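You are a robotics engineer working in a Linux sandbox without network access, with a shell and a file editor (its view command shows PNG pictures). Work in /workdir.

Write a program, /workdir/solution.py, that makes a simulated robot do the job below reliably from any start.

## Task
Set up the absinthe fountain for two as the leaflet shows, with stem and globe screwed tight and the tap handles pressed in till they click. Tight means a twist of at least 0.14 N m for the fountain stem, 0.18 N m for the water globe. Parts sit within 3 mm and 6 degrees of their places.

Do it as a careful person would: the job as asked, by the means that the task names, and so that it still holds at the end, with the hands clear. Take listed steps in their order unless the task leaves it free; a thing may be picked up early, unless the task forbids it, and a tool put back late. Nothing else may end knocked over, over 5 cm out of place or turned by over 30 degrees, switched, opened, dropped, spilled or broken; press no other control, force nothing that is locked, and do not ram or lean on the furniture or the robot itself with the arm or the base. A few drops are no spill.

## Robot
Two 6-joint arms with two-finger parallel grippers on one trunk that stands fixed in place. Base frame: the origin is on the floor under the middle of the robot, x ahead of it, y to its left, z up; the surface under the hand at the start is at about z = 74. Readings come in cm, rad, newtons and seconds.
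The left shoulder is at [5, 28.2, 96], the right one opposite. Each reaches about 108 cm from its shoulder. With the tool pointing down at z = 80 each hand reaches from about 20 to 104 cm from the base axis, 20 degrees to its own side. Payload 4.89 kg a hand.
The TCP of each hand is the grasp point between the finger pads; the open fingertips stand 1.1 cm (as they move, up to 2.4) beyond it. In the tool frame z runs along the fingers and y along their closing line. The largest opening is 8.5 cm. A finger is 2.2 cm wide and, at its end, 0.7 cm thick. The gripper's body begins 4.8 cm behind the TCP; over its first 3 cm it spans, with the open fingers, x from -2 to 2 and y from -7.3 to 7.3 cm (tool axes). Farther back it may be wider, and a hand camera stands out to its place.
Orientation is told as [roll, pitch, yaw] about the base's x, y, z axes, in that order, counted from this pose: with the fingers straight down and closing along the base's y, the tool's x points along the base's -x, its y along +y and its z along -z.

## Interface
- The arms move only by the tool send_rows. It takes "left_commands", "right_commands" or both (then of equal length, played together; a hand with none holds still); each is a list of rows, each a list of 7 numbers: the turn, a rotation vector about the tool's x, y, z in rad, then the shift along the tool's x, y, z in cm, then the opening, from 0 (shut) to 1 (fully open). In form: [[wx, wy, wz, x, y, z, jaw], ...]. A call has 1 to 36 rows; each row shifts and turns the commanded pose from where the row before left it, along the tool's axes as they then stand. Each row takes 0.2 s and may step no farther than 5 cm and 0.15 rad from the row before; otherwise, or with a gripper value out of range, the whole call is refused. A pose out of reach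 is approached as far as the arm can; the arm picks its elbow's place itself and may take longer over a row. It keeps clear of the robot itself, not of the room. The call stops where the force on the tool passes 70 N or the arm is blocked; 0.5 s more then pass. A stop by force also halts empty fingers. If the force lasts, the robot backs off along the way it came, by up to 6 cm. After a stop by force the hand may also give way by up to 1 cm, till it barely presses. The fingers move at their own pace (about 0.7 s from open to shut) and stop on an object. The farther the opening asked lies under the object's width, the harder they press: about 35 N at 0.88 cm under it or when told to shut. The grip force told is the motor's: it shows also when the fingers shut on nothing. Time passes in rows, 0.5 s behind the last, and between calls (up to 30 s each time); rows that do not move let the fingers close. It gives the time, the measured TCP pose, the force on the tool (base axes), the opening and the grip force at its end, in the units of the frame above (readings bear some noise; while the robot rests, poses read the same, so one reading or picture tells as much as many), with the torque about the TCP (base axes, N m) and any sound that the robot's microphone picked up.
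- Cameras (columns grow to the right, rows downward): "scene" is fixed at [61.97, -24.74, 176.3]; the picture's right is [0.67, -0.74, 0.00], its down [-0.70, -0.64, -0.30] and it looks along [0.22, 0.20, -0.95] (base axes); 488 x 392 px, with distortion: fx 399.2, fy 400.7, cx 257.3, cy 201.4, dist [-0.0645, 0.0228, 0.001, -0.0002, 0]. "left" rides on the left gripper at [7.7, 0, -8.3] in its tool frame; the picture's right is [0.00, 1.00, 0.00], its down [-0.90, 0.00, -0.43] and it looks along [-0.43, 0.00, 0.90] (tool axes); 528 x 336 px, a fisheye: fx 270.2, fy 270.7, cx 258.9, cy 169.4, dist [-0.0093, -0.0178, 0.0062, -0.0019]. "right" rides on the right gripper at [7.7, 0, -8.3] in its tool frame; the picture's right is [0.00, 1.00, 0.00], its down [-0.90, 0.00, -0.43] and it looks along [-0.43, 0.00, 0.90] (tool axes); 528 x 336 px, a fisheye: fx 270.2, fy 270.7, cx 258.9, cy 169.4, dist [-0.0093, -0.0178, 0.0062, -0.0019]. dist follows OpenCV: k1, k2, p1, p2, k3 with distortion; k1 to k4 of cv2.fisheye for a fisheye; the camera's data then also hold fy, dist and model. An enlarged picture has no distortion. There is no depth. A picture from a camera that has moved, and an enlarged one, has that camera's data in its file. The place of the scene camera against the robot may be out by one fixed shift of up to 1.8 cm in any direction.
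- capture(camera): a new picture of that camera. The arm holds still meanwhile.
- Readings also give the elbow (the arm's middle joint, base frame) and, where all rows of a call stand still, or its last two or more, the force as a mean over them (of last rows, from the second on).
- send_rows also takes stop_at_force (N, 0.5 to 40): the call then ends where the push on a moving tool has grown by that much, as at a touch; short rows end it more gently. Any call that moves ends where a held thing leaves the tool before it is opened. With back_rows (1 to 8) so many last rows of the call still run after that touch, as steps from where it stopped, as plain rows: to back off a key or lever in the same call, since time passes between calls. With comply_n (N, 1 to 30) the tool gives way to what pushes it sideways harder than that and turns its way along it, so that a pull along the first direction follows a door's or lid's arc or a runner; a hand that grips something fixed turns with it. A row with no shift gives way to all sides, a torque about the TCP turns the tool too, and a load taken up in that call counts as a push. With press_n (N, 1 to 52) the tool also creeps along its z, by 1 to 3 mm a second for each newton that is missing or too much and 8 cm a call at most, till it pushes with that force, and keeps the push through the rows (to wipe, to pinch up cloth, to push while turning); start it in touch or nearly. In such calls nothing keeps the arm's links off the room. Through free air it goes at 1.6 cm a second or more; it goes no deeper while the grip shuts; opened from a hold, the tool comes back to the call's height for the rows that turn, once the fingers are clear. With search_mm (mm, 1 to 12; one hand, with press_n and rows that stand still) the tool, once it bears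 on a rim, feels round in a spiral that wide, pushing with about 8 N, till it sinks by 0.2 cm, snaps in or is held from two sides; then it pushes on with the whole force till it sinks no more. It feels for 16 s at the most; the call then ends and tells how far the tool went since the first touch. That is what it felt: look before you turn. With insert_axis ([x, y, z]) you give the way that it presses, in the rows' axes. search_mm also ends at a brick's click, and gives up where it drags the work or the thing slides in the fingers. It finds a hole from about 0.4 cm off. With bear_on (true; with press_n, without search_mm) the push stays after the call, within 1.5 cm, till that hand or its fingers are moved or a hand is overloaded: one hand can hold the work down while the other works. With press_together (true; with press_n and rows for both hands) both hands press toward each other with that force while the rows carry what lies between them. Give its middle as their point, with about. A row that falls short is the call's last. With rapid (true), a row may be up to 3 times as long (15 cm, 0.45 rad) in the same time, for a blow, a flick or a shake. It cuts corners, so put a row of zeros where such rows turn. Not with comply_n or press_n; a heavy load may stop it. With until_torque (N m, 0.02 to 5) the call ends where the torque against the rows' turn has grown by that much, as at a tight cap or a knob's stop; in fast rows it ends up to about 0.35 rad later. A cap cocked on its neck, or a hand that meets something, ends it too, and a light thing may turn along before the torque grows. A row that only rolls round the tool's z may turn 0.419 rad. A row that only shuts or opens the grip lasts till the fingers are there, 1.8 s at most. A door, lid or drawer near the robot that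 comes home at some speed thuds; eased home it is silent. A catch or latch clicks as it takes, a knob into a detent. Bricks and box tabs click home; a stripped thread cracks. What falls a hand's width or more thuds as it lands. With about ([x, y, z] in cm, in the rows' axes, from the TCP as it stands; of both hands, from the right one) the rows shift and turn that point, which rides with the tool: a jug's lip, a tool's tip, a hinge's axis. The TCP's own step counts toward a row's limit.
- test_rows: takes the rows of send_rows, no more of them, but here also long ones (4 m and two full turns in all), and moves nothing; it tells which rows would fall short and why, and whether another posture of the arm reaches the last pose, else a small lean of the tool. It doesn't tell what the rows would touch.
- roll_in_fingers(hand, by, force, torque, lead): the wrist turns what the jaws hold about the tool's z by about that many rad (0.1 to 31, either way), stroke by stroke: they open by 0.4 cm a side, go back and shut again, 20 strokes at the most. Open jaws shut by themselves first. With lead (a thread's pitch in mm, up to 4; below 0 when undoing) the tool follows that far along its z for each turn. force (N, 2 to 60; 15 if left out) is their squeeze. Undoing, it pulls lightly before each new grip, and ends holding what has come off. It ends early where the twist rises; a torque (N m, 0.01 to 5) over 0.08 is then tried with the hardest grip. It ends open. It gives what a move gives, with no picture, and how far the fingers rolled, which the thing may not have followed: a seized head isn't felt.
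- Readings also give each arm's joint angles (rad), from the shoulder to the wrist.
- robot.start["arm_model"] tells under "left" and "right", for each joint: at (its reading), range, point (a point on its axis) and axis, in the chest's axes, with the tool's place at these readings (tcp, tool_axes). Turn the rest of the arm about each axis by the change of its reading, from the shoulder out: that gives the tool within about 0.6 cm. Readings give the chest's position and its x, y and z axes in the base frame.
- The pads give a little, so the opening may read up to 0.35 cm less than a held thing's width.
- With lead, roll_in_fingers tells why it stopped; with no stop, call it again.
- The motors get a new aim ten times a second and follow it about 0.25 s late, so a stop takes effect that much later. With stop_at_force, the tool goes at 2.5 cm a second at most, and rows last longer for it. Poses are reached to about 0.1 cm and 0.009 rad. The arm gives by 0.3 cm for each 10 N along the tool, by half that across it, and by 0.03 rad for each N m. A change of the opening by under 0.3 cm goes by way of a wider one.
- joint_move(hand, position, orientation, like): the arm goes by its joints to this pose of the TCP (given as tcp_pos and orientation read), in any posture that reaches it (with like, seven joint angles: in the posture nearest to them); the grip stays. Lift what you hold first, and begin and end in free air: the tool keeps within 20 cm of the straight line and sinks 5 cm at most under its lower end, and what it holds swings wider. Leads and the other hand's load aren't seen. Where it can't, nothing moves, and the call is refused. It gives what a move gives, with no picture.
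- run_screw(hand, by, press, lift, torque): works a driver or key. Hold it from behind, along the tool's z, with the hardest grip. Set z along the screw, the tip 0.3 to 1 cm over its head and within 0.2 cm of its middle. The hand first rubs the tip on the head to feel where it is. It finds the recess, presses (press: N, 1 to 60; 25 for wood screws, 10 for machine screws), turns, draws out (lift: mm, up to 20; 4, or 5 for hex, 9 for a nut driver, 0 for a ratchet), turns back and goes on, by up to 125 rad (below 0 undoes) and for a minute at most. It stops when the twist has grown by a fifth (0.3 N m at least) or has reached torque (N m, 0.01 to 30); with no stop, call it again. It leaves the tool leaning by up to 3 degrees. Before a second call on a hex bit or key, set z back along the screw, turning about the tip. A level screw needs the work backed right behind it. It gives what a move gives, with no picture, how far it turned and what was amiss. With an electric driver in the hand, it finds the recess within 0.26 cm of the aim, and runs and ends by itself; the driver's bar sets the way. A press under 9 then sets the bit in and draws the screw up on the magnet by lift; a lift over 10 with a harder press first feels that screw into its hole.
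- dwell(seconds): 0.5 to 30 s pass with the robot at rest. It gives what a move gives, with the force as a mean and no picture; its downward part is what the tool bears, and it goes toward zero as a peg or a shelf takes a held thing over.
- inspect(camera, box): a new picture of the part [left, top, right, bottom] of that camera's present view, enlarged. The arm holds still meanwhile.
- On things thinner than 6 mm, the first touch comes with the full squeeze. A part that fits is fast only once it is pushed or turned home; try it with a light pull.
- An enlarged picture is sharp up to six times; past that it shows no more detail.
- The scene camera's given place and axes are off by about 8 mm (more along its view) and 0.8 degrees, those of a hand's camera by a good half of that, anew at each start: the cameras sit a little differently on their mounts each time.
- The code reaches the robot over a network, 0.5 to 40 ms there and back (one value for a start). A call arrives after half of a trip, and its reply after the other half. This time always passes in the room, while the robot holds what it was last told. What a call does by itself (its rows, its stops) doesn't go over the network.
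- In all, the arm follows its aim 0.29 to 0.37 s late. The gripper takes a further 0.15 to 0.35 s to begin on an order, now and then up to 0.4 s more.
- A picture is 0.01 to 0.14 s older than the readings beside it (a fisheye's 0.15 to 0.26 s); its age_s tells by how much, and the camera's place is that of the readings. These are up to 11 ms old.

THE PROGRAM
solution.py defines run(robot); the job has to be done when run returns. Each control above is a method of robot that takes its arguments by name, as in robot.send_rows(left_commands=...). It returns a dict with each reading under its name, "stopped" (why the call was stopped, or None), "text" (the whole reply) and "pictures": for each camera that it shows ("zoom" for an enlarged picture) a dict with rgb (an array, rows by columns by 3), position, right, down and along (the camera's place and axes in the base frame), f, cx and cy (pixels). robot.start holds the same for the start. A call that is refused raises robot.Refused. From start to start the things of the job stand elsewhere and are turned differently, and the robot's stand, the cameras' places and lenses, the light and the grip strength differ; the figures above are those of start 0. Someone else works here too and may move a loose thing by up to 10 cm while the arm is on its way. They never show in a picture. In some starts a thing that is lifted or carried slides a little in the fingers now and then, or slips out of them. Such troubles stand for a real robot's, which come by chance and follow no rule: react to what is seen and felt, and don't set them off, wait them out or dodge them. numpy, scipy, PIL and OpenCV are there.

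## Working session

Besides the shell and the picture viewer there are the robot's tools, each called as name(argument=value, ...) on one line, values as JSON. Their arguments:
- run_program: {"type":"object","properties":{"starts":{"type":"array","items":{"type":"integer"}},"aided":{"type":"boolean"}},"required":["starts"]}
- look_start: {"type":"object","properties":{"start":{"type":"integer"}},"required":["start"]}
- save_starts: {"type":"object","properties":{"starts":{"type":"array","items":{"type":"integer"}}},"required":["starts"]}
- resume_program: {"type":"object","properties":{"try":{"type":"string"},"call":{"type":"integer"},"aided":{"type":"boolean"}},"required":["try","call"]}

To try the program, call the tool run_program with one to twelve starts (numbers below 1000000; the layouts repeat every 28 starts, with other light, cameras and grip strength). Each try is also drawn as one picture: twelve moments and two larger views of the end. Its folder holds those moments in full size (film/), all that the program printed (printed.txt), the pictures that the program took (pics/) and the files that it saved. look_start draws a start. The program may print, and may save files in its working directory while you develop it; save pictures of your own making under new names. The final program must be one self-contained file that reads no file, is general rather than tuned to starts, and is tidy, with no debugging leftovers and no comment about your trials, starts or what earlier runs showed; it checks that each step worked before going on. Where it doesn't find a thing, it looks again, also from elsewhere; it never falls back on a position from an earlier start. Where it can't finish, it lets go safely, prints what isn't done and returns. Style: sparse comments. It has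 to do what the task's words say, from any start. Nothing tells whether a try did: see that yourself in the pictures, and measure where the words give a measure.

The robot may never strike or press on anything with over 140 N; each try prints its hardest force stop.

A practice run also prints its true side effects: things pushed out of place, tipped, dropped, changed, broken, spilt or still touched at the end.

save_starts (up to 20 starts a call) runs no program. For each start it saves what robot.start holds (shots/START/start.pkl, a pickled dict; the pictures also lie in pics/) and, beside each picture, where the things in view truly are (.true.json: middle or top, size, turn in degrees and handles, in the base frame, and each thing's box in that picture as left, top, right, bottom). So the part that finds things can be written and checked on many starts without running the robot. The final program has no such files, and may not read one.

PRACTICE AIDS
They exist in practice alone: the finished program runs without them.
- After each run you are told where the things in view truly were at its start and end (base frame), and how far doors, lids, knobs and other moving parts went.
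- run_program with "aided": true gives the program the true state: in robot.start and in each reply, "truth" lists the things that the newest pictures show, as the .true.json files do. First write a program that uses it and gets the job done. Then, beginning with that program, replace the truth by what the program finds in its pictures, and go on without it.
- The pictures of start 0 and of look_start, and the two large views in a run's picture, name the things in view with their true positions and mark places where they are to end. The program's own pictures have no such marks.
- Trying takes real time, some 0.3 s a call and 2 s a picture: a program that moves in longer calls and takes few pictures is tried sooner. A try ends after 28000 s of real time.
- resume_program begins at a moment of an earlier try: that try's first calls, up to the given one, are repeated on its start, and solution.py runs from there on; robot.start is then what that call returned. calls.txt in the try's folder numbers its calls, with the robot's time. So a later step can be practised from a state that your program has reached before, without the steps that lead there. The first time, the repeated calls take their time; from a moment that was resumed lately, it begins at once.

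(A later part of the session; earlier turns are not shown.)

```bash
cd /workdir; cat src/h_*.py src/i_*.py
```

```text
# ---------------------------------------------------------------- looking round

RAISED = TABLE_Z + 1.2
STANDS = (0, TABLE_Z)
# The grid step for a search; the tilts (degrees) and heights at which a thing is laid out; those it may fall into.
RESTS = {
    "board": (1, [STANDS], []),
    "drying block": (0.7, [STANDS], []),
    "basket": (0.5, [STANDS], [(82, TABLE_Z)]),
    "lid": (0.5, [STANDS], [(127, TABLE_Z)]),
    "stem": (0.5, [(0, RAISED), STANDS], [(90, TABLE_Z)]),
    "glass": (0.5, [STANDS], [(88, TABLE_Z)]),
    "spoon": (0.6, [(0, RAISED)], [STANDS]),
    "spoon rest": (0.7, [STANDS], []),
    "bar": (0.5, [STANDS], []),
    "globe": (1, [STANDS, (0, RAISED), (54, TABLE_Z), (71, TABLE_Z)], []),
    "sugar": (0.4, [STANDS], []),
    "handle": (0.4, [STANDS], [(106, TABLE_Z), (78, TABLE_Z)]),
}
PAIRS = ("glass", "spoon", "sugar", "handle")
FURNITURE = ("board", "drying block", "spoon rest")
LYING = vec(3, 3, 0.15, 0.1, 0.1, 0.5)


def home(hand):
    return pose((41, 23.5 * side_of(hand), 124), tool_axes(-0.42 * side_of(hand), 0.45))


def go_home(rig, hands=HANDS):
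    away = [hand for hand in hands if norm(rig.arms[hand].T[:3, 3] - home(hand)[:3, 3]) > 1]
    away.sort(key=lambda hand: rig.arms[hand].T[0, 3])
    for hand in [hand for hand in away if not rig.reach(hand, home(hand), rig.world)]:
        rig.travel(hand, home(hand))


def vantage(rig, world, hand, target, ranges, dip, eyes=(), skip=()):
    """Takes a hand to where its camera looks down at a point by about dip, and from another side than the eyes."""
    poses, q = world.viewpoints(hand, target, ranges, skip, range(-8, 90, 12))
    sight = target - (poses @ MOUNT)[:, :3, 3]
    far = np.linalg.norm(sight, axis=1)
    cost = far / 30 + 2 * np.abs(sight[:, 2] / far + math.sin(dip)) + 0.3 * np.abs(q - rig.arms[hand].joints()).max(1)
    if len(eyes) and len(poses):
        cost -= 2.5 * np.linalg.norm(np.cross(unit(sight)[:, None], unit(target - eyes)), axis=-1).min(1)
    return any(rig.reach(hand, poses[k], world.but(arms_apart=1.5)) for k in np.argsort(cost)[:12:3])


def freedom_of(thing):
    return FLAT if tilt_of(thing.T) < 0.2 else LYING


def find(world, views, kind, step, rests, count, centre=None, reach=0.0, yaws=None):
    """Likely things of a kind with how well they match, the best first."""
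    shape, cells = SHAPES[kind], table_cells(world, step, centre, reach)
    rough = [c for tilt, z in rests
             for c in candidates(world, views, kind, resting(shape, (rad(tilt), 0, 0), z), cells, step, count, yaws)]
    found = []
    for score, T in sorted(rough, key=lambda c: -c[0])[:count + len(rests) - 1]:
        thing = Thing(kind, T)
        found.append((0.65 * fit(world, views, thing, freedom_of(thing), 0.6 * step) + 0.35 * score, thing))
    return sorted(found, key=lambda f: -f[0])


def sweep(rig, x, y):
    """Both hands go to mirrored places high over the table and take a picture."""
    rig.follow({hand: between(arm.aim, pose((x, y * side_of(hand), 111), TOOL_DOWN), 3.5, 0.1)
                for hand, arm in rig.arms.items()}, still=3)
    return [rig.capture(hand) for hand in HANDS]


def lay_out(rig, views):
    """Finds the table, the leaflet and the base."""
    world = rig.world
    world.things, world.table = [], find_table(views + [rig.capture("scene")])
    if world.table is None:
        return False
    yaws = yaw_of(world.table) + np.radians(np.arange(-125, -54, 5))
    for kind, step, turns in (("leaflet", 2, yaws), ("base", 1.2, None)):
        world.things += [thing for score, thing in find(world, views, kind, step, [STANDS], 2, yaws=turns)[:1]
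                         if score > FAINT]
    return len(world.things) == 2


def calibrate_on_base(rig, views):
    """Both cameras look at the base from several sides. Returns their wide pictures."""
    world, base = rig.world.but(floor=TABLE_Z + 20), rig.world.one("base")
    calibrate(world, views, [base], 0.8)
    wide, close = [], []
    for hand in HANDS:
        poses, q = world.viewpoints(hand, base.middle(), (30, 35, 40), [base], rolls=(-50, 0, 50))
        order = np.argsort(np.abs(q - rig.arms[hand].joints()).max(1))
        order = order[np.abs(q[order, 5]) < 2]
        poses, q = poses[order], q[order]
        if not len(poses):
            raise Trouble(f"the {hand} hand cannot get near the base")
        for n, k in enumerate(sorted(spread(poses[:, :3, :3].reshape(-1, 9), 4), key=lambda k: q[k, 5])):
            if rig.reach(hand, poses[k], world):
                close.append(rig.zoom(hand, base.skin()))
                if n in (0, 3):
                    wide.append(rig.capture(hand))
        if not rig.reach(hand, home(hand), world):
            raise Trouble(f"there is no free way for the {hand} arm")
    for view in views:
        view.layers.clear()
    calibrate(world, views + wide + close, [base], 0.6)
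    return wide


def survey(rig):
    world = rig.world
    rig.follow({hand: between(arm.aim, pose((*arm.T[:2, 3], 111), TOOL_DOWN), 3, 0.1)
                for hand, arm in rig.arms.items()}, still=0)
    views = sweep(rig, 64, 15) + sweep(rig, 84, 24) + sweep(rig, 44, 22)
    if not lay_out(rig, views):
        views += sweep(rig, 54, 30) + sweep(rig, 74, 14) + sweep(rig, 44, 26)
        if not lay_out(rig, views):
            raise Trouble("the table with the base and the leaflet was not found")
    views += calibrate_on_base(rig, views)
    for kind, (step, rests, _) in RESTS.items():
        wanted = 2 if kind in PAIRS else 1
        for score, thing in find(world, views, kind, step, rests, wanted + 2):
            alone = all(twin.distance(thing.skin(), 0.3).min() > 0.25 for twin in world.all(kind))
            if len(world.all(kind)) < wanted and alone and score > FAINT:
                world.things.append(thing)
        if kind not in FURNITURE:
            world.missing += [(kind, None)] * (wanted - len(world.all(kind)))


def search(rig, kind, last):
    """Looks for a thing round where it was last seen, then all over the table."""
    step, rests, fallen = RESTS[kind]
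    world = rig.world.but(floor=TABLE_Z + SHAPES[kind].box[1, 2] + 1.5)
    areas = list(apply(world.table, [(x, y, 0) for x in (-17, 17) for y in (0, 32, -32)]))
    if last is not None:
        areas = [vec(*last[:2], TABLE_Z), *sorted(areas, key=lambda area: norm(area - last))]
    for centre in areas:
        views, hands = [], sorted(HANDS, key=lambda hand: norm(arm_foot(hand) - centre))
        for hand in hands:
            for _ in range(2):
                if vantage(rig, world, hand, centre, (34, 42, 54), 1.2, np.array([view.T[:3, 3] for view in views])):
                    views.append(rig.capture(hand))
            rig.reach(hand, home(hand), world)
        for _, thing in find(world, views, kind, step, rests + fallen, 2, centre, 24)[:3] if views else ():
            if confirm(rig, world, hands, thing):
                rig.world.things.append(thing)
                return
    raise Trouble(f"the {kind} was not found")


def confirm(rig, world, hands, thing):
    for hand in hands:
        if vantage(rig, world, hand, thing.middle(), (24, 32, 42), 0.8):
            share = measure(world, [rig.zoom(hand, thing.skin())], thing, freedom_of(thing))
            rig.reach(hand, home(hand), world)
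            return share > 1.25 * FAINT
    return False


def carry_along(world, before):
    """The parts on the base have moved as it has."""
    base = world.one("base")
    for thing in world.standing():
        if thing.placed:
            thing.T = base.T @ inv(before) @ thing.T


def check_base(rig):
    """Follows the base where the work, or somebody else, has shifted it."""
    world, base = rig.world, rig.world.one("base")
    views, before, skin = [rig.zoom(hand, base.skin()) for hand in HANDS], base.T, base.skin()
    share = measure(world, views, base, FLAT, widest=0.5)
    if share < 1.5 * FAINT:
        others = world.but(things=[t for t in world.things if t is not base and not t.placed])
        wide = [rig.capture(hand) for hand in HANDS]
        for _, found in find(others, wide, "base", 1.2, [STANDS], 2, base.middle(), 14):
            if (better := fit(world.but(things=[t for t in world.things if t is not base]), views, found, FLAT, 0.5)) > share:
                share, base.T = better, found.T
    if np.abs(base.skin() - skin).max() < 0.2:
        base.T = before
    carry_along(world, before)


# ---------------------------------------------------------------- choosing grips

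class Hold:
    """Where the pads take a thing: the contact's place and width, and how far past it the pads end."""

    def __init__(self, z, width, reach, x=0.0, azimuths=(0,), pitches=(0, 12, *range(22, 87, 8)), squeeze=1.0,
                 play=1.0, liked=35, merit=0.0, from_below=False):
        self.point, self.width = vec(x, 0, z), width
        self.shut, self.open = max(width - squeeze, 0), min(width + 2 * play, FULL_OPENING)
        tip = fingertip(width)
        pad = np.mgrid[-1.1:1.1:23j, 0:0:1j, tip - 3.75:tip:76j].reshape(3, -1).T
        self.grips = []
        for azimuth, pitch, roll in itertools.product(azimuths, pitches, (0, math.pi)):
            R = tool_axes(rad(azimuth), rad(pitch), roll)
            height = pad @ R[2] * (-1 if from_below else 1)
            contact = pad[np.abs(height - height.min() - reach) < 0.05].mean(0)
            self.grips.append((self, pose(self.point - R @ contact, R), merit - 0.02 * abs(pitch - liked)))


HOLDS = {
    "stem": [Hold(13.2, 2.3, 1.6, play=1.3)],
    "bar": [Hold(1.25, 3.6, 1.0, azimuths=range(-36, 37, 18), play=0.8)],
    "handle": [Hold(3.1, 0.6, 0.85, play=0.9, liked=25, merit=0.5), Hold(3.1, 2.54, 0.85, azimuths=(90,), play=0.7)],
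    "globe": [Hold(12.6, 5.8, 1.0, pitches=range(14, 105, 8), play=1.35),
              Hold(0.85, 3.2, 0.9, pitches=range(94, 150, 9), from_below=True, liked=110, merit=-3)],
    "basket": [Hold(3.5, 5.8, 0.75, squeeze=0.6, liked=20)],
    "lid": [Hold(3.15, 1.8, 0.95, squeeze=0.7, play=0.8, liked=25)],
    "glass": [Hold(10.2, 5.7, 1.3, squeeze=0.6, play=1.4, liked=50)],
    "spoon": [Hold(0.1, 0.95, 0.8, x=2.4, azimuths=(0, 180), play=0.7, merit=0.3),
              Hold(0.1, 3.4, 0.8, x=-6.3, play=0.6)],
    "sugar": [Hold(0.95, 1.6, 0.7, squeeze=0.4, play=0.7)],
}
# Heights over a part's place: where it starts to enter, and where it is let go.
ENTRY = {"stem": HUB_STUD, "bar": STEM_STUD, "handle": PIN, "globe": STEM_STUD - BAR_Z, "basket": BASKET_DEPTH,
         "lid": LID_PLUG}
RELEASE = {"basket": 0.45, "spoon": 0.08, "sugar": 0.08}
LIFT, HOVER = 2.5, 1.5
TWIST = {"stem": 0.14, "globe": 0.18}
TURN = math.pi / 12


def alike(T, shape):
    """The poses in which the shape looks as it does at T."""
    count = shape.turns or 24
    return np.array([T @ pose(R=rot_z(2 * math.pi * k / count)) for k in range(count)])


def aligned(T, reference, shape):
    """Of the poses that look like T, the one nearest the reference."""
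    a = yaw_of(inv(T) @ reference)
    return T @ pose(R=rot_z(a - wrap(a, 2 * math.pi / shape.turns) if shape.turns else a))


def room_along(world, hand, poses, ways, opening, near, skip=()):
    """The slack at five points of straight ways that start at the poses; negative where the arm cannot follow."""
    T = np.repeat(poses[:, None], 5, 1)
    T[..., :3, 3] += np.reshape(ways, (-1, 1, 3)) * vec(0, 0.15, 0.35, 0.6, 1)[:, None]
    q = joints_for(hand, T).reshape(len(poses), 5, 6)
    free = (joint_room(q).min(1) > 0.08) & (np.abs(np.diff(q, axis=1)).max((1, 2)) < 0.5)
    room = np.full((len(poses), 5), -99.0)
    for k in np.array_split(np.flatnonzero(free), 1 + free.sum() // 60) if free.any() else ():
        room[k] = world.slack(hand, q[k].reshape(-1, 6), opening, skip, near=near).reshape(-1, 5)
    return room


def ways_out(world, hand, tools, opening, near):
    """For tool poses at a thing: the best way to draw the open fingers off it, and the slack on that way."""
    back, each = -tools[:, :3, 2], np.arange(len(tools))
    ways = 7 * unit([back, back + UP, back * [1, 1, 0] + 0.25 * UP])
    rooms = np.array([room_along(world, hand, tools, way, opening, near) for way in ways])
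    best = (rooms[..., 1:].min(-1) + vec(0.1, 0, 0)[:, None]).argmax(0)
    return ways[best, each], rooms[best, each].min(-1)


class Stances:
    """For each hand, grip and like pose of a thing: how good the arm's stance is, and its way out."""

    def __init__(self, world, thing, T, rise, turned_too=True):
        self.grips = [grip for hold in HOLDS[thing.kind] for grip in hold.grips]
        self.merits = np.array([[merit] for _, _, merit in self.grips])
        self.poses, self.rise = alike(T, thing.shape) if turned_too else T[None], rise
        self.tools = np.array([self.poses @ G for _, G, _ in self.grips])
        self.score = np.full((2, *self.tools.shape[:2]), -np.inf)
        self.way_out = np.zeros((*self.score.shape, 3))
        actual, thing.T = thing.T, T
        near = world.touching(thing)
        for (h, hand), hold in itertools.product(enumerate(HANDS), HOLDS[thing.kind]):
            q = joints_for(hand, self.tools).reshape(*self.tools.shape[:2], 6)
            g, k = np.nonzero((joint_room(q) > 0.12) & np.array([[grip[0] is hold] for grip in self.grips]))
            held = room_along(world, hand, self.tools[g, k], rise * UP, hold.width, near, [thing]).min(1)
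            g, k, held = g[held > 0.4], k[held > 0.4], held[held > 0.4]
            self.way_out[h, g, k], room = ways_out(world, hand, self.tools[g, k], hold.open, near)
            room = np.minimum(held, room)
            ease = np.minimum(room, 2) + 2 * np.minimum(joint_room(q[g, k]), 0.55)
            self.score[h, g, k] = np.where(room > 0.4, ease, -np.inf)
        thing.T = actual

    def any(self):
        return np.isfinite(self.score).any()

    def arcs(self):
        """For a round thing: over how many turns, clockwise from each, the grip stays good."""
        good = np.isfinite(self.score)
        return np.cumprod([np.roll(good, n, -1) for n in range(1, 10)], 0).sum(0) * good

    def worth(self, twisting):
        worth = self.score + self.merits
        return np.where((self.arcs() >= 3) & (self.merits > -2), worth + 0.45 * self.arcs(), -np.inf) if twisting else worth

    def rule_out(self, h, g, k):
        """Drops a stance and those close to it."""
        self.score[h, np.einsum("gkij,ij->gk", self.tools[..., :3, :3], self.tools[g, k, :3, :3]) > 2.8] = -np.inf


class Plan:
    """One grip (the thing's pose in the tool frame) from the thing's pose at the start to a goal."""

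    def __init__(self, thing, start, end, h, g, j, k):
        self.thing, self.hand, self.hold, self.grip = thing, HANDS[h], start.grips[g][0], inv(start.grips[g][1])
        self.start, self.goal, self.arc = start.poses[j], end.poses[k], end.arcs()[h, g, k] * TURN
        self.way_in, self.final = start.way_out[h, g, j], False


def best_plan(world, thing, start, end, whim, twisting=False):
    """The best grip that suits both ends and has free ways. whim: how much chance may add to a grip's worth."""
    luck = whim * np.random.default_rng(round(100 * whim)).normal(size=(*start.score.shape[:2], 1))
    for _ in range(8):
        total = end.worth(twisting) + luck + (0 if end is start else start.score.max(-1, keepdims=True))
        if not np.isfinite(total.max()):
            break
        h, g, k = np.unravel_index(total.argmax(), total.shape)
        j = k if end is start else start.score[h, g].argmax()
        plan = Plan(thing, start, end, h, g, j, k)
        hand, grasp = plan.hand, start.tools[g, j]
        if world.route(hand, world.arms[hand].T, shifted(grasp, plan.way_in), plan.hold.open) is None:
            start.rule_out(h, g, j)
        elif end is not start and world.route(hand, shifted(grasp, LIFT * UP), shifted(end.tools[g, k], end.rise * UP),
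                                              plan.hold.width, apply(plan.grip, thing.shape.skin), [thing]) is None:
            end.rule_out(h, g, k)
        else:
            return plan
    return None


def free_spots(world, thing, count):
    """Places on the table with room round them, between the arms and near the thing."""
    cells = table_cells(world, 3) + TABLE_Z * UP
    others = [t for t in world.standing() if t is not thing]
    gap = world.distance(cells + UP, np.full(len(cells), 15.0), others, floor=False)
    gap = np.minimum(gap, world.from_rim(cells)) - np.ptp(thing.shape.box[:, 0]) / 2
    merit = np.minimum(gap, 6) - 0.08 * np.linalg.norm(cells[:, :2] - (62, 0), axis=1)
    merit = np.where(gap > 1.5, merit - 0.03 * np.linalg.norm(cells - thing.middle(), axis=1), -np.inf)
    for _ in range(count):
        if np.isfinite(merit.max()):
            spot = cells[merit.argmax()]
            merit[np.linalg.norm(cells - spot, axis=1) < 13] = -np.inf
            yield spot


def plan_aside(world, thing, start, onward, whim, later):
    """A grip that stands the thing on a free spot, from which one of the onward grips can take it later."""
    for spot in free_spots(world, thing, 4) if start.any() else ():
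        for first in range(0, 24 // len(start.poses), 2):
            T = pose(spot, rot_z(first * TURN))
            if np.isfinite(Stances(later, thing, T, LIFT).score + onward).any():
                plan = best_plan(world, thing, start, Stances(world, thing, T, LIFT), whim)
                if plan is not None:
                    return plan
    return None


def plan_nearer(world, thing, start, whim):
    """A grip that lays a lying thing down as it is, but on a free spot and with its top toward a hand."""
    for spot, lean, hand in itertools.product(free_spots(world, thing, 4), (math.pi, 2.2, -2.2, 1.4, -1.4), HANDS):
        way = spot - arm_foot(hand)
        turn = math.atan2(way[1], way[0]) + lean - math.atan2(thing.T[1, 2], thing.T[0, 2])
        T = shifted(turned(thing.T, turn * UP, thing.middle()), (spot - thing.middle()) * [1, 1, 0])
        if np.isfinite(start.score[HANDS.index(hand)]).any():
            plan = best_plan(world, thing, start, Stances(world, thing, T, LIFT), whim)
            if plan is not None:
                return plan
    return None


def plan_move(world, thing, goal, whim=0.0):
    """A grip that takes the thing to its goal, or else to a spot from which another grip does."""
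    twisting = thing.kind in TWIST
    start = Stances(world, thing, thing.T, LIFT)
    end = Stances(world, thing, shifted(goal, RELEASE.get(thing.kind, 0) * UP), ENTRY.get(thing.kind, 0) + HOVER)
    plan = best_plan(world, thing, start, end, whim, twisting)
    if plan is not None:
        plan.final = True
    elif start.any() and np.isfinite(end.worth(twisting)).any():
        plan = plan_aside(world, thing, start, end.worth(twisting).max(-1, keepdims=True), whim, world)
        if plan is None and tilt_of(thing.T) > 0.3:
            plan = plan_nearer(world, thing, start, whim)
    return plan


def plan_again(world, thing, whim):
    """A grip on a part that sits on its place."""
    stances = Stances(world, thing, thing.T, 0.0)
    return best_plan(world, thing, stances, stances, whim, thing.kind in TWIST)
```

```bash
cd /workdir; cat src/j_*.py src/k_*.py
```

```text
# ---------------------------------------------------------------- taking, placing and fastening

IN_FINGERS = vec(0.4, 0.06, 0.4, 0.025, 0.12, 0.025)
IN_PLACE = vec(0.3, 0.3, 0.06, 0.004, 0.004, 0.02)
GIVE = 0.015
LEAD = 0.125 / (2 * math.pi)
# How far over its place a part may stop and yet have entered.
ENTERED = {"stem": 0.88, "bar": 0.35, "handle": 1.1, "globe": 0.8, "basket": 1.2, "lid": 0.3}
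PECKS = [0 * UP] + [r * heading(a + 2 * r) for r in (0.1, 0.2) for a in np.arange(5) * 0.8 * math.pi]


def take(rig, plan):
    world, hand, thing = rig.world, plan.hand, plan.thing
    arm = rig.arms[hand]
    arm.opening, arm.plan = plan.hold.open, plan
    planned = plan.start @ inv(plan.grip)
    rig.travel(hand, shifted(planned, plan.way_in))
    if measure(world, [rig.zoom(hand, thing.skin())], thing, freedom_of(thing)) < FAINT:
        raise Lost(thing, "is no longer where it was seen")
    plan.start = aligned(thing.T, plan.start, thing.shape)
    grasp = plan.start @ inv(plan.grip)
    if norm(grasp[:3, 3] - planned[:3, 3]) > 1:
        raise Trouble(f"the {thing.kind} has been shifted")
    if rig.line(hand, shifted(grasp, 0.05 * plan.way_in), 0.5, stop_at_force=4):
        rig.line(hand, shifted(grasp, plan.way_in))
        raise Trouble(f"the fingers met something on their way to the {thing.kind}")
    rig.settle(hand, apply(plan.grip, plan.hold.point), apply(plan.start, plan.hold.point), 0.09)
    close_on(rig, plan)


def close_on(rig, plan):
    arm, thing, hold = rig.arms[plan.hand], plan.thing, plan.hold
    rig.jaws(plan.hand, hold.shut)
    if not max(hold.shut + 0.14, hold.width - 0.45) < arm.width < hold.width + 0.35:
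        let_go(rig, plan)
        raise Trouble(f"the {thing.kind} was not between the fingers as planned")
    grip = inv(arm.T) @ aligned(thing.T, arm.T @ plan.grip, thing.shape)
    arm.load, arm.grip = thing, shifted(grip, vec(0, -apply(grip, hold.point)[1], 0))


def let_go(rig, plan):
    world, hand = rig.world, plan.hand
    arm = rig.arms[hand]
    arm.load = None
    rig.jaws(hand, plan.hold.open)
    way = ways_out(world, hand, arm.T[None], arm.opening, world.touching(plan.thing))[0][0]
    if rig.shift(hand, way, 0.5, stop_at_force=2.5):
        rig.jaws(hand, min(arm.opening + 1, FULL_OPENING))
        rig.shift(hand, way + 2 * UP, 0.5, stop_at_force=5)


def lift(rig, plan):
    if rig.shift(plan.hand, LIFT * UP, 0.4, stop_at_force=12):
        raise Trouble(f"the {plan.thing.kind} does not come away")


def watch(rig, hand, target, skip):
    """Takes a hand to where its camera sees a point from the side of the other hand's camera."""
    eye = (rig.arms[other(hand)].T @ MOUNT)[None, :3, 3]
    return any(vantage(rig, rig.world.but(arms_apart=apart), hand, target, (24, 32, 42, 54, 68), 0.35, eye, skip)
               for apart in (7, 3))


def close_ups(rig, thing, support):
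    near = [] if support is None else support.skin()
    near = [p for p in near if norm(p - thing.middle()) < thing.shape.radius + 7]
    return [rig.zoom(hand, np.vstack([thing.skin(), *near])) for hand in HANDS]


def measure_support(world, views, support):
    before = support.T
    share = measure(world, views, support, IN_PLACE, widest=0.2)
    if support.kind == "base":
        carry_along(world, before)
    if share < FAINT:
        raise Lost(support, "is no longer at its place")


def measure_load(rig, hand, support):
    """Finds how the held thing sits in the fingers, and where the thing under it stands."""
    arm = rig.arms[hand]
    views = close_ups(rig, arm.load, support)
    if measure(rig.world, views, arm.load, IN_FINGERS, arm.T) < FAINT:
        raise Trouble(f"the {arm.load.kind} does not show as it should in the fingers")
    arm.grip = inv(arm.T) @ arm.load.T
    if support is not None:
        measure_support(rig.world, views, support)


def hold_over(rig, hand, goal, height):
    arm = rig.arms[hand]
    thing = arm.load
    T = shifted(aligned(goal, thing.T, thing.shape), height * UP)
    if rig.line(hand, shifted(T @ inv(arm.grip), arm.aim[:3, 3] - arm.T[:3, 3]), 0.5, stop_at_force=5):
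        raise Trouble(f"the {thing.kind} met something over its place")
    point = 0 * UP if thing.kind in ENTRY else thing.shape.middle
    rig.settle(hand, apply(arm.grip, point), apply(T, point), 0.05)


def height_over(thing, goal):
    return thing.middle()[2] - apply(goal, thing.shape.middle)[2]


def lower(rig, hand, depth, force):
    count, aim = max(1, math.ceil(depth / 0.09)), rig.arms[hand].aim
    return rig.follow({hand: [shifted(aim, -UP * depth * k / count) for k in range(1, count + 1)]}, stop_at_force=force)


def give(arm, push=None):
    """The shift that relieves the hand of sideways force and, if asked, leaves it pushing down with that force."""
    excess, z = arm.force * [1, 1, 0] if push is None else arm.force - push * UP, arm.T[:3, 2]
    return 0.8 * GIVE * (excess + (excess @ z) * z)


def bed(rig, hand, goal):
    """Lowers the held part till it bears on something or hangs where it is let go; returns its height over goal."""
    arm = rig.arms[hand]
    thing, left = arm.load, np.inf
    floor = RELEASE.get(thing.kind, -0.3)
    for _ in range(6):
        stopped = lower(rig, hand, height_over(thing, goal) - floor, 3)
        before, left = left, height_over(thing, goal)
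        if not stopped or before - left < 0.08 or left < max(floor, 0) + 0.12:
            break
        rig.follow({hand: [shifted(arm.aim, give(arm) + 0.05 * UP)]})
    return left


def put(rig, plan, place):
    hand, thing, support = plan.hand, plan.thing, place.on.thing
    entry = ENTRY.get(thing.kind, 0)
    goal = aligned(place.goal(), plan.goal, thing.shape)
    rig.travel(hand, shifted(goal @ inv(plan.grip), (entry + HOVER + RELEASE.get(thing.kind, 0)) * UP))
    watch(rig, other(hand), goal[:3, 3] + (entry + 1) * UP, [support])
    measure_load(rig, hand, support)
    hold_over(rig, hand, place.goal(), entry + 0.6)
    for n, peck in enumerate(PECKS if entry else PECKS[:1]):
        if n in (0, 1, 6):
            measure_load(rig, hand, support)
        hold_over(rig, hand, shifted(place.goal(), peck), entry + 0.35)
        left = bed(rig, hand, place.goal())
        if left < ENTERED.get(thing.kind, 0.35):
            return
        rig.shift(hand, (entry + 0.45 - min(left, entry + 0.2)) * UP, 0.3)
    raise Trouble(f"the {thing.kind} does not go down onto its place")


def set_down(rig, plan, goal):
    hand, thing = plan.hand, plan.thing
    arm = rig.arms[hand]
    if norm(arm.T[:2, 3] - (goal @ inv(plan.grip))[:2, 3]) > 1 or height_over(thing, goal) > 1:
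        go_home(rig, [other(hand)])
        rig.travel(hand, shifted(goal @ inv(plan.grip), LIFT * UP))
        watch(rig, other(hand), thing.middle(), [])
        if measure(rig.world, close_ups(rig, thing, None), thing, IN_FINGERS, arm.T) > FAINT:
            arm.grip = inv(arm.T) @ thing.T
        hold_over(rig, hand, goal, 1.4)
    lower(rig, hand, height_over(thing, goal) + 0.4, 2.5)
    let_go(rig, plan)


def twist_on(rig, hand, axis):
    """The torque about an upright axis that the hand meets, in N m."""
    arm, readings = rig.arms[hand], []
    for _ in range(3):
        rig.follow({hand: []})
        readings.append(arm.torque[2] + np.cross(arm.T[:3, 3] - axis, arm.force)[2] / 100)
    return np.mean(readings)


def tighten(rig, plan, axis):
    """Turns on by small steps, bearing down so that the base stays; returns whether the part is tight."""
    arm, wanted, twists = rig.arms[plan.hand], TWIST[plan.thing.kind], []
    for _ in range(9):
        rig.follow({plan.hand: [turned(shifted(arm.aim, give(arm, 6)), -0.035 * UP, axis)]})
        twists.append(twist_on(rig, plan.hand, axis))
        if twists[-1] > 1.6 * wanted or max(twists[-2:]) < 0.4 * wanted:
            break
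    return twists[-1] > 1.6 * wanted or np.mean(twists[-4:]) > 1.25 * wanted


def screw(rig, plan, goal):
    """Turns the part clockwise, stroke by stroke, following its thread down."""
    hand, thing = plan.hand, plan.thing
    arm = rig.arms[hand]
    axis, first, sink = apply(thing.T, plan.hold.point), arm.aim, max(height_over(thing, goal), 0)
    angles = plan.arc * eased(plan.arc, 0.1, 0.04)
    for _ in range(math.ceil(50 / plan.arc)):
        way = [shifted(turned(first, -a * UP, axis), -min(LEAD * a, sink) * UP) for a in angles]
        stopped = rig.follow({hand: way}, until_torque=0.11)
        turn = yaw_of(first @ inv(arm.aim))
        if stopped and turn < plan.arc - 0.25 and tighten(rig, plan, axis):
            return
        first, sink = shifted(first, -min(LEAD * turn, sink) * UP), max(sink - LEAD * turn, 0)
        turn, arm.load = yaw_of(first @ inv(arm.aim)), None
        rig.jaws(hand, plan.hold.open)
        rig.follow({hand: [turned(first, (s - 1) * turn * UP, axis) for s in eased(turn, 0.14, 0.05)]})
        close_on(rig, plan)
    raise Trouble(f"the {thing.kind} does not get tight")


def press(rig, plan, goal, clicks):
    """Pushes the handle down, harder by degrees, till it clicks."""
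    arm = rig.arms[plan.hand]
    for _ in range(24):
        if rig.clicks > clicks or arm.force[2] > 42 or height_over(plan.thing, goal) + 2 * GIVE * arm.force[2] < -0.6:
            break
        rig.follow({plan.hand: [shifted(arm.aim, give(arm, arm.force[2] + 6))]}, still=3)
    for _ in range(3):
        if arm.force[2] > 3:
            rig.follow({plan.hand: [shifted(arm.aim, give(arm, 0))]})
    if rig.clicks == clicks:
        raise Trouble("the handle did not click")


# ---------------------------------------------------------------- the job

class Place:
    """Where the leaflet puts a part: its pose in the base's frame, and the place that it rests on."""

    def __init__(self, kind, on, x, y, z, yaw=0.0):
        self.kind, self.on, self.local = kind, on, pose((x, y, z), rot_z(yaw))
        self.thing, self.fast, self.done, self.retries = None, False, False, 0

    def drawn(self):
        return self.thing.T if self.on is None else self.on.drawn() @ inv(self.on.local) @ self.local

    def goal(self):
        drawn, support = self.drawn(), self.on.thing
        carried = aligned(support.T, self.on.drawn(), support.shape) @ inv(self.on.local) @ self.local
        if self.kind == "handle":
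            return carried
        return shifted(drawn, (carried[:3, 3] - drawn[:3, 3]) * (1 if self.kind in ENTRY else vec(0.5, 0.5, 1)))

    def miss(self):
        """How far the part is from its place: the shift of its middle, and the turn."""
        shape, goal = self.thing.shape, self.goal()
        T = aligned(self.thing.T, goal, shape)
        return apply(T, shape.middle) - apply(goal, shape.middle), rotvec(T[:3, :3] @ goal[:3, :3].T)

    def entered(self):
        shift = self.miss()[0]
        return self.kind in ("stem", "bar", "handle", "globe") and norm(shift[:2]) < 0.6 and shift[2] < ENTERED[self.kind]

    def met(self):
        """Whether the part is well within its tolerance; after some retries, just within will do."""
        (shift, turn), ease = self.miss(), min(self.retries, 3)
        near = norm(shift * (vec(0.4, 0.4, 0.8) if self.kind in ENTRY else vec(1, 1, 0.6))) < 0.2 + 0.03 * ease
        return near and norm(turn) < rad(4 + 0.5 * ease) and (self.kind != "bar" or abs(turn[2]) < rad(1.7 + ease))


def leaflet_places(base):
    root = Place("base", None, 0, 0, 0)
    root.thing = base
    stem = Place("stem", root, 0, 0, HUB_Z)
    bar = Place("bar", stem, 0, 0, HUB_Z + STEM_Z)
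    top = HUB_Z + STEM_Z + BAR_Z
    ends = sorted((1, -1), key=lambda end: -apply(base.T, (end, 0, 0))[0])
    handles = [Place("handle", bar, end * SOCKET_X, 0, top - PIN) for end in ends]
    globe = Place("globe", stem, 0, 0, top)
    basket = Place("basket", globe, 0, 0, top + GLOBE_Z - BASKET_DEPTH)
    lid = Place("lid", basket, 0, 0, basket.local[2, 3] + BASKET_Z - LID_PLUG)
    rim = COASTER_Z + GLASS_Z
    glasses = [Place("glass", root, end * COASTER_X, 0, COASTER_Z) for end in ends]
    spoons = [Place("spoon", on, on.local[0, 3], -SPOON_OFFSET, rim, -math.pi / 2) for on in glasses]
    sugars = [Place("sugar", on, on.local[0, 3], 0, rim + SPOON_Z) for on in spoons]
    return [stem, bar, *handles, globe, basket, lid, *glasses, *spoons, *sugars]


def loose_parts(world, place):
    parts = [t for t in world.all(place.kind) if not t.placed]
    return sorted(parts, key=lambda t: norm(t.middle() - place.drawn()[:3, 3]))


def first_plan(world, place, goal, whim=0.0):
    plans = (plan_move(world, thing, goal, whim) for thing in loose_parts(world, place))
    return next((plan for plan in plans if plan is not None), None)


def trapped_parts(world, places):
    """The loose parts that the growing fountain will shut in, each with the world as it will then be."""
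    ahead, trapped = world.copy(), {}
    for n, place in enumerate(p for p in places if p.thing is None):
        plan = first_plan(ahead, place, place.drawn()) if n else None
        thing = loose_parts(ahead, place)[0] if plan is None else plan.thing
        if n and plan is None:
            trapped[world.things[ahead.things.index(thing)]] = ahead.copy()
        thing.T, thing.placed = place.drawn(), True
    return trapped


class Job:
    def __init__(self, robot):
        self.world = World()
        self.rig = Rig(robot, self.world)
        self.places, self.trapped = [], None

    def undone(self):
        return [place for place in self.places if not place.done]

    def free_hands(self):
        """A part that is on its place stays there; any other goes back to where it was taken."""
        for arm in self.world.arms.values():
            if arm.load is not None and arm.load.placed:
                let_go(self.rig, arm.plan)
            elif arm.load is not None:
                set_down(self.rig, arm.plan, arm.plan.start)
        go_home(self.rig)

    def doubt(self, thing):
        """A part on the fountain is to be looked at again; a loose one is to be searched for."""
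        for place in self.places:
            if place.thing is thing and thing.placed:
                place.done = False
            elif place.thing is thing:
                place.thing, place.fast, place.done = None, False, False
        if not thing.placed and thing.kind != "base":
            self.world.things.remove(thing)
            self.world.missing.append((thing.kind, thing.middle()))

    def check(self, place):
        """Measures a part on its place against what it rests on."""
        world, thing, support = self.world, place.thing, place.on.thing
        views = close_ups(self.rig, thing, support)
        measure_support(world, views, support)
        if thing.kind in TWIST:
            thing.T = shifted(place.goal(), np.clip(height_over(thing, place.goal()), 0, 0.6) * UP)
        share = measure(world, views, thing, vec(0.3, 0.3, 0.3, 0.03, 0.03, 0.15), widest=0.25)
        place.done = share > FAINT and place.fast and place.met()
        if place.done and thing.kind in ENTRY:
            thing.T = turned(place.goal(), place.miss()[1] * UP * (thing.shape.turns > 0), place.goal()[:3, 3])
            for above in self.places:
                if above.on is place and above.done:
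                    above.thing.T = above.goal()
        return share > FAINT

    def look_again(self, place):
        rig, thing, skip = self.rig, place.thing, [place.thing, place.on.thing]
        first, second = sorted(HANDS, key=lambda hand: norm(arm_foot(hand) - thing.middle()))
        vantage(rig, self.world, first, thing.middle(), (26, 34, 44), 0.6, skip=skip)
        watch(rig, second, thing.middle(), skip)
        if not self.check(place):
            thing.placed = False
            raise Lost(thing, "is no longer at its place")
        go_home(rig)

    def fasten(self, plan, place, clicks):
        rig, thing = self.rig, plan.thing
        place.thing, thing.placed = thing, True
        if thing.kind in TWIST:
            go_home(rig, [other(plan.hand)])
            screw(rig, plan, place.goal())
        elif thing.kind == "handle" and not place.fast:
            press(rig, plan, place.goal(), clicks)
        place.fast = True
        let_go(rig, plan)
        if thing.kind not in TWIST:
            thing.T = aligned(place.goal(), thing.T, thing.shape)
            self.check(place)
        if thing.kind in ("handle", "globe"):
            bar = next(p for p in self.places if p.kind == "bar")
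            bar.done = thing.kind == "handle" and bar.met()

    def mend(self, place, whim):
        """Grips a part that sits on its place once more, turns it right and fastens it."""
        rig, thing = self.rig, place.thing
        plan = plan_again(self.world, thing, whim)
        if plan is None:
            raise Trouble(f"no hand can get at the {thing.kind}")
        take(rig, plan)
        clicks, aim = rig.clicks, rig.arms[plan.hand].aim
        if thing.shape.turns:
            rig.line(plan.hand, turned(aim, -place.miss()[1] * UP, thing.middle()), 0.3, until_torque=0.12)
        watch(rig, other(plan.hand), thing.middle(), [place.on.thing])
        self.fasten(plan, place, clicks)

    def install(self, place, whim):
        rig, thing = self.rig, place.thing
        if thing is None:
            plan = first_plan(self.world, place, place.goal(), whim)
        else:
            plan = plan_move(self.world, thing, place.goal(), whim)
        if plan is None:
            raise Trouble(f"no grip takes the {place.kind} to its place")
        take(rig, plan)
        place.thing, place.fast, plan.thing.placed = None, False, False
        lift(rig, plan)
        if plan.final:
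            clicks = rig.clicks
            put(rig, plan, place)
            self.fasten(plan, place, clicks)
        else:
            set_down(rig, plan, plan.goal)

    def rescue(self, whim):
        """Moves a part out from behind the fountain while a hand still gets there; returns whether it did."""
        for thing, later in self.trapped.items():
            plan = plan_aside(self.world, thing, Stances(self.world, thing, thing.T, LIFT), 0, whim, later)
            if plan is not None:
                take(self.rig, plan)
                lift(self.rig, plan)
                set_down(self.rig, plan, plan.goal)
                del self.trapped[thing]
                return True
        return False

    def advance(self, whim):
        """Does what comes next, going by the state that things are in."""
        rig, world = self.rig, self.world
        self.free_hands()
        check_base(rig)
        while world.missing:
            search(rig, *world.missing[-1])
            world.missing.pop()
            self.trapped = None
        place = self.undone()[0]
        if place.thing is not None:
            self.look_again(place)
            if not place.done:
                place.retries += 1
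                (self.mend if place.entered() else self.install)(place, whim)
            return
        if self.trapped is None:
            self.trapped = trapped_parts(world, self.places)
        self.trapped = {thing: later for thing, later in self.trapped.items() if not thing.placed}
        if not self.rescue(whim):
            self.install(place, whim)


def run(robot):
    job, goes = Job(robot), collections.Counter()
    try:
        survey(job.rig)
    except (Trouble, robot.Refused) as trouble:
        print(f"Nothing is done: {trouble}")
        return
    job.places, troubles = leaflet_places(job.world.one("base")), collections.Counter()
    while job.undone() and goes[job.undone()[0]] < 12:
        place = job.undone()[0]
        goes[place] += 1
        try:
            job.advance(0.4 * troubles[place])
        except (Trouble, robot.Refused) as trouble:
            print(f"At the {place.kind}: {trouble}")
            troubles[place] += 1
            if isinstance(trouble, Lost):
                job.doubt(trouble.thing)
    try:
        job.free_hands()
    except (Trouble, robot.Refused) as trouble:
        print(f"The hands are not clear: {trouble}")
    print("Not done: " + ", ".join(place.kind for place in job.undone()) if job.undone() else "The fountain is set up.")
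```

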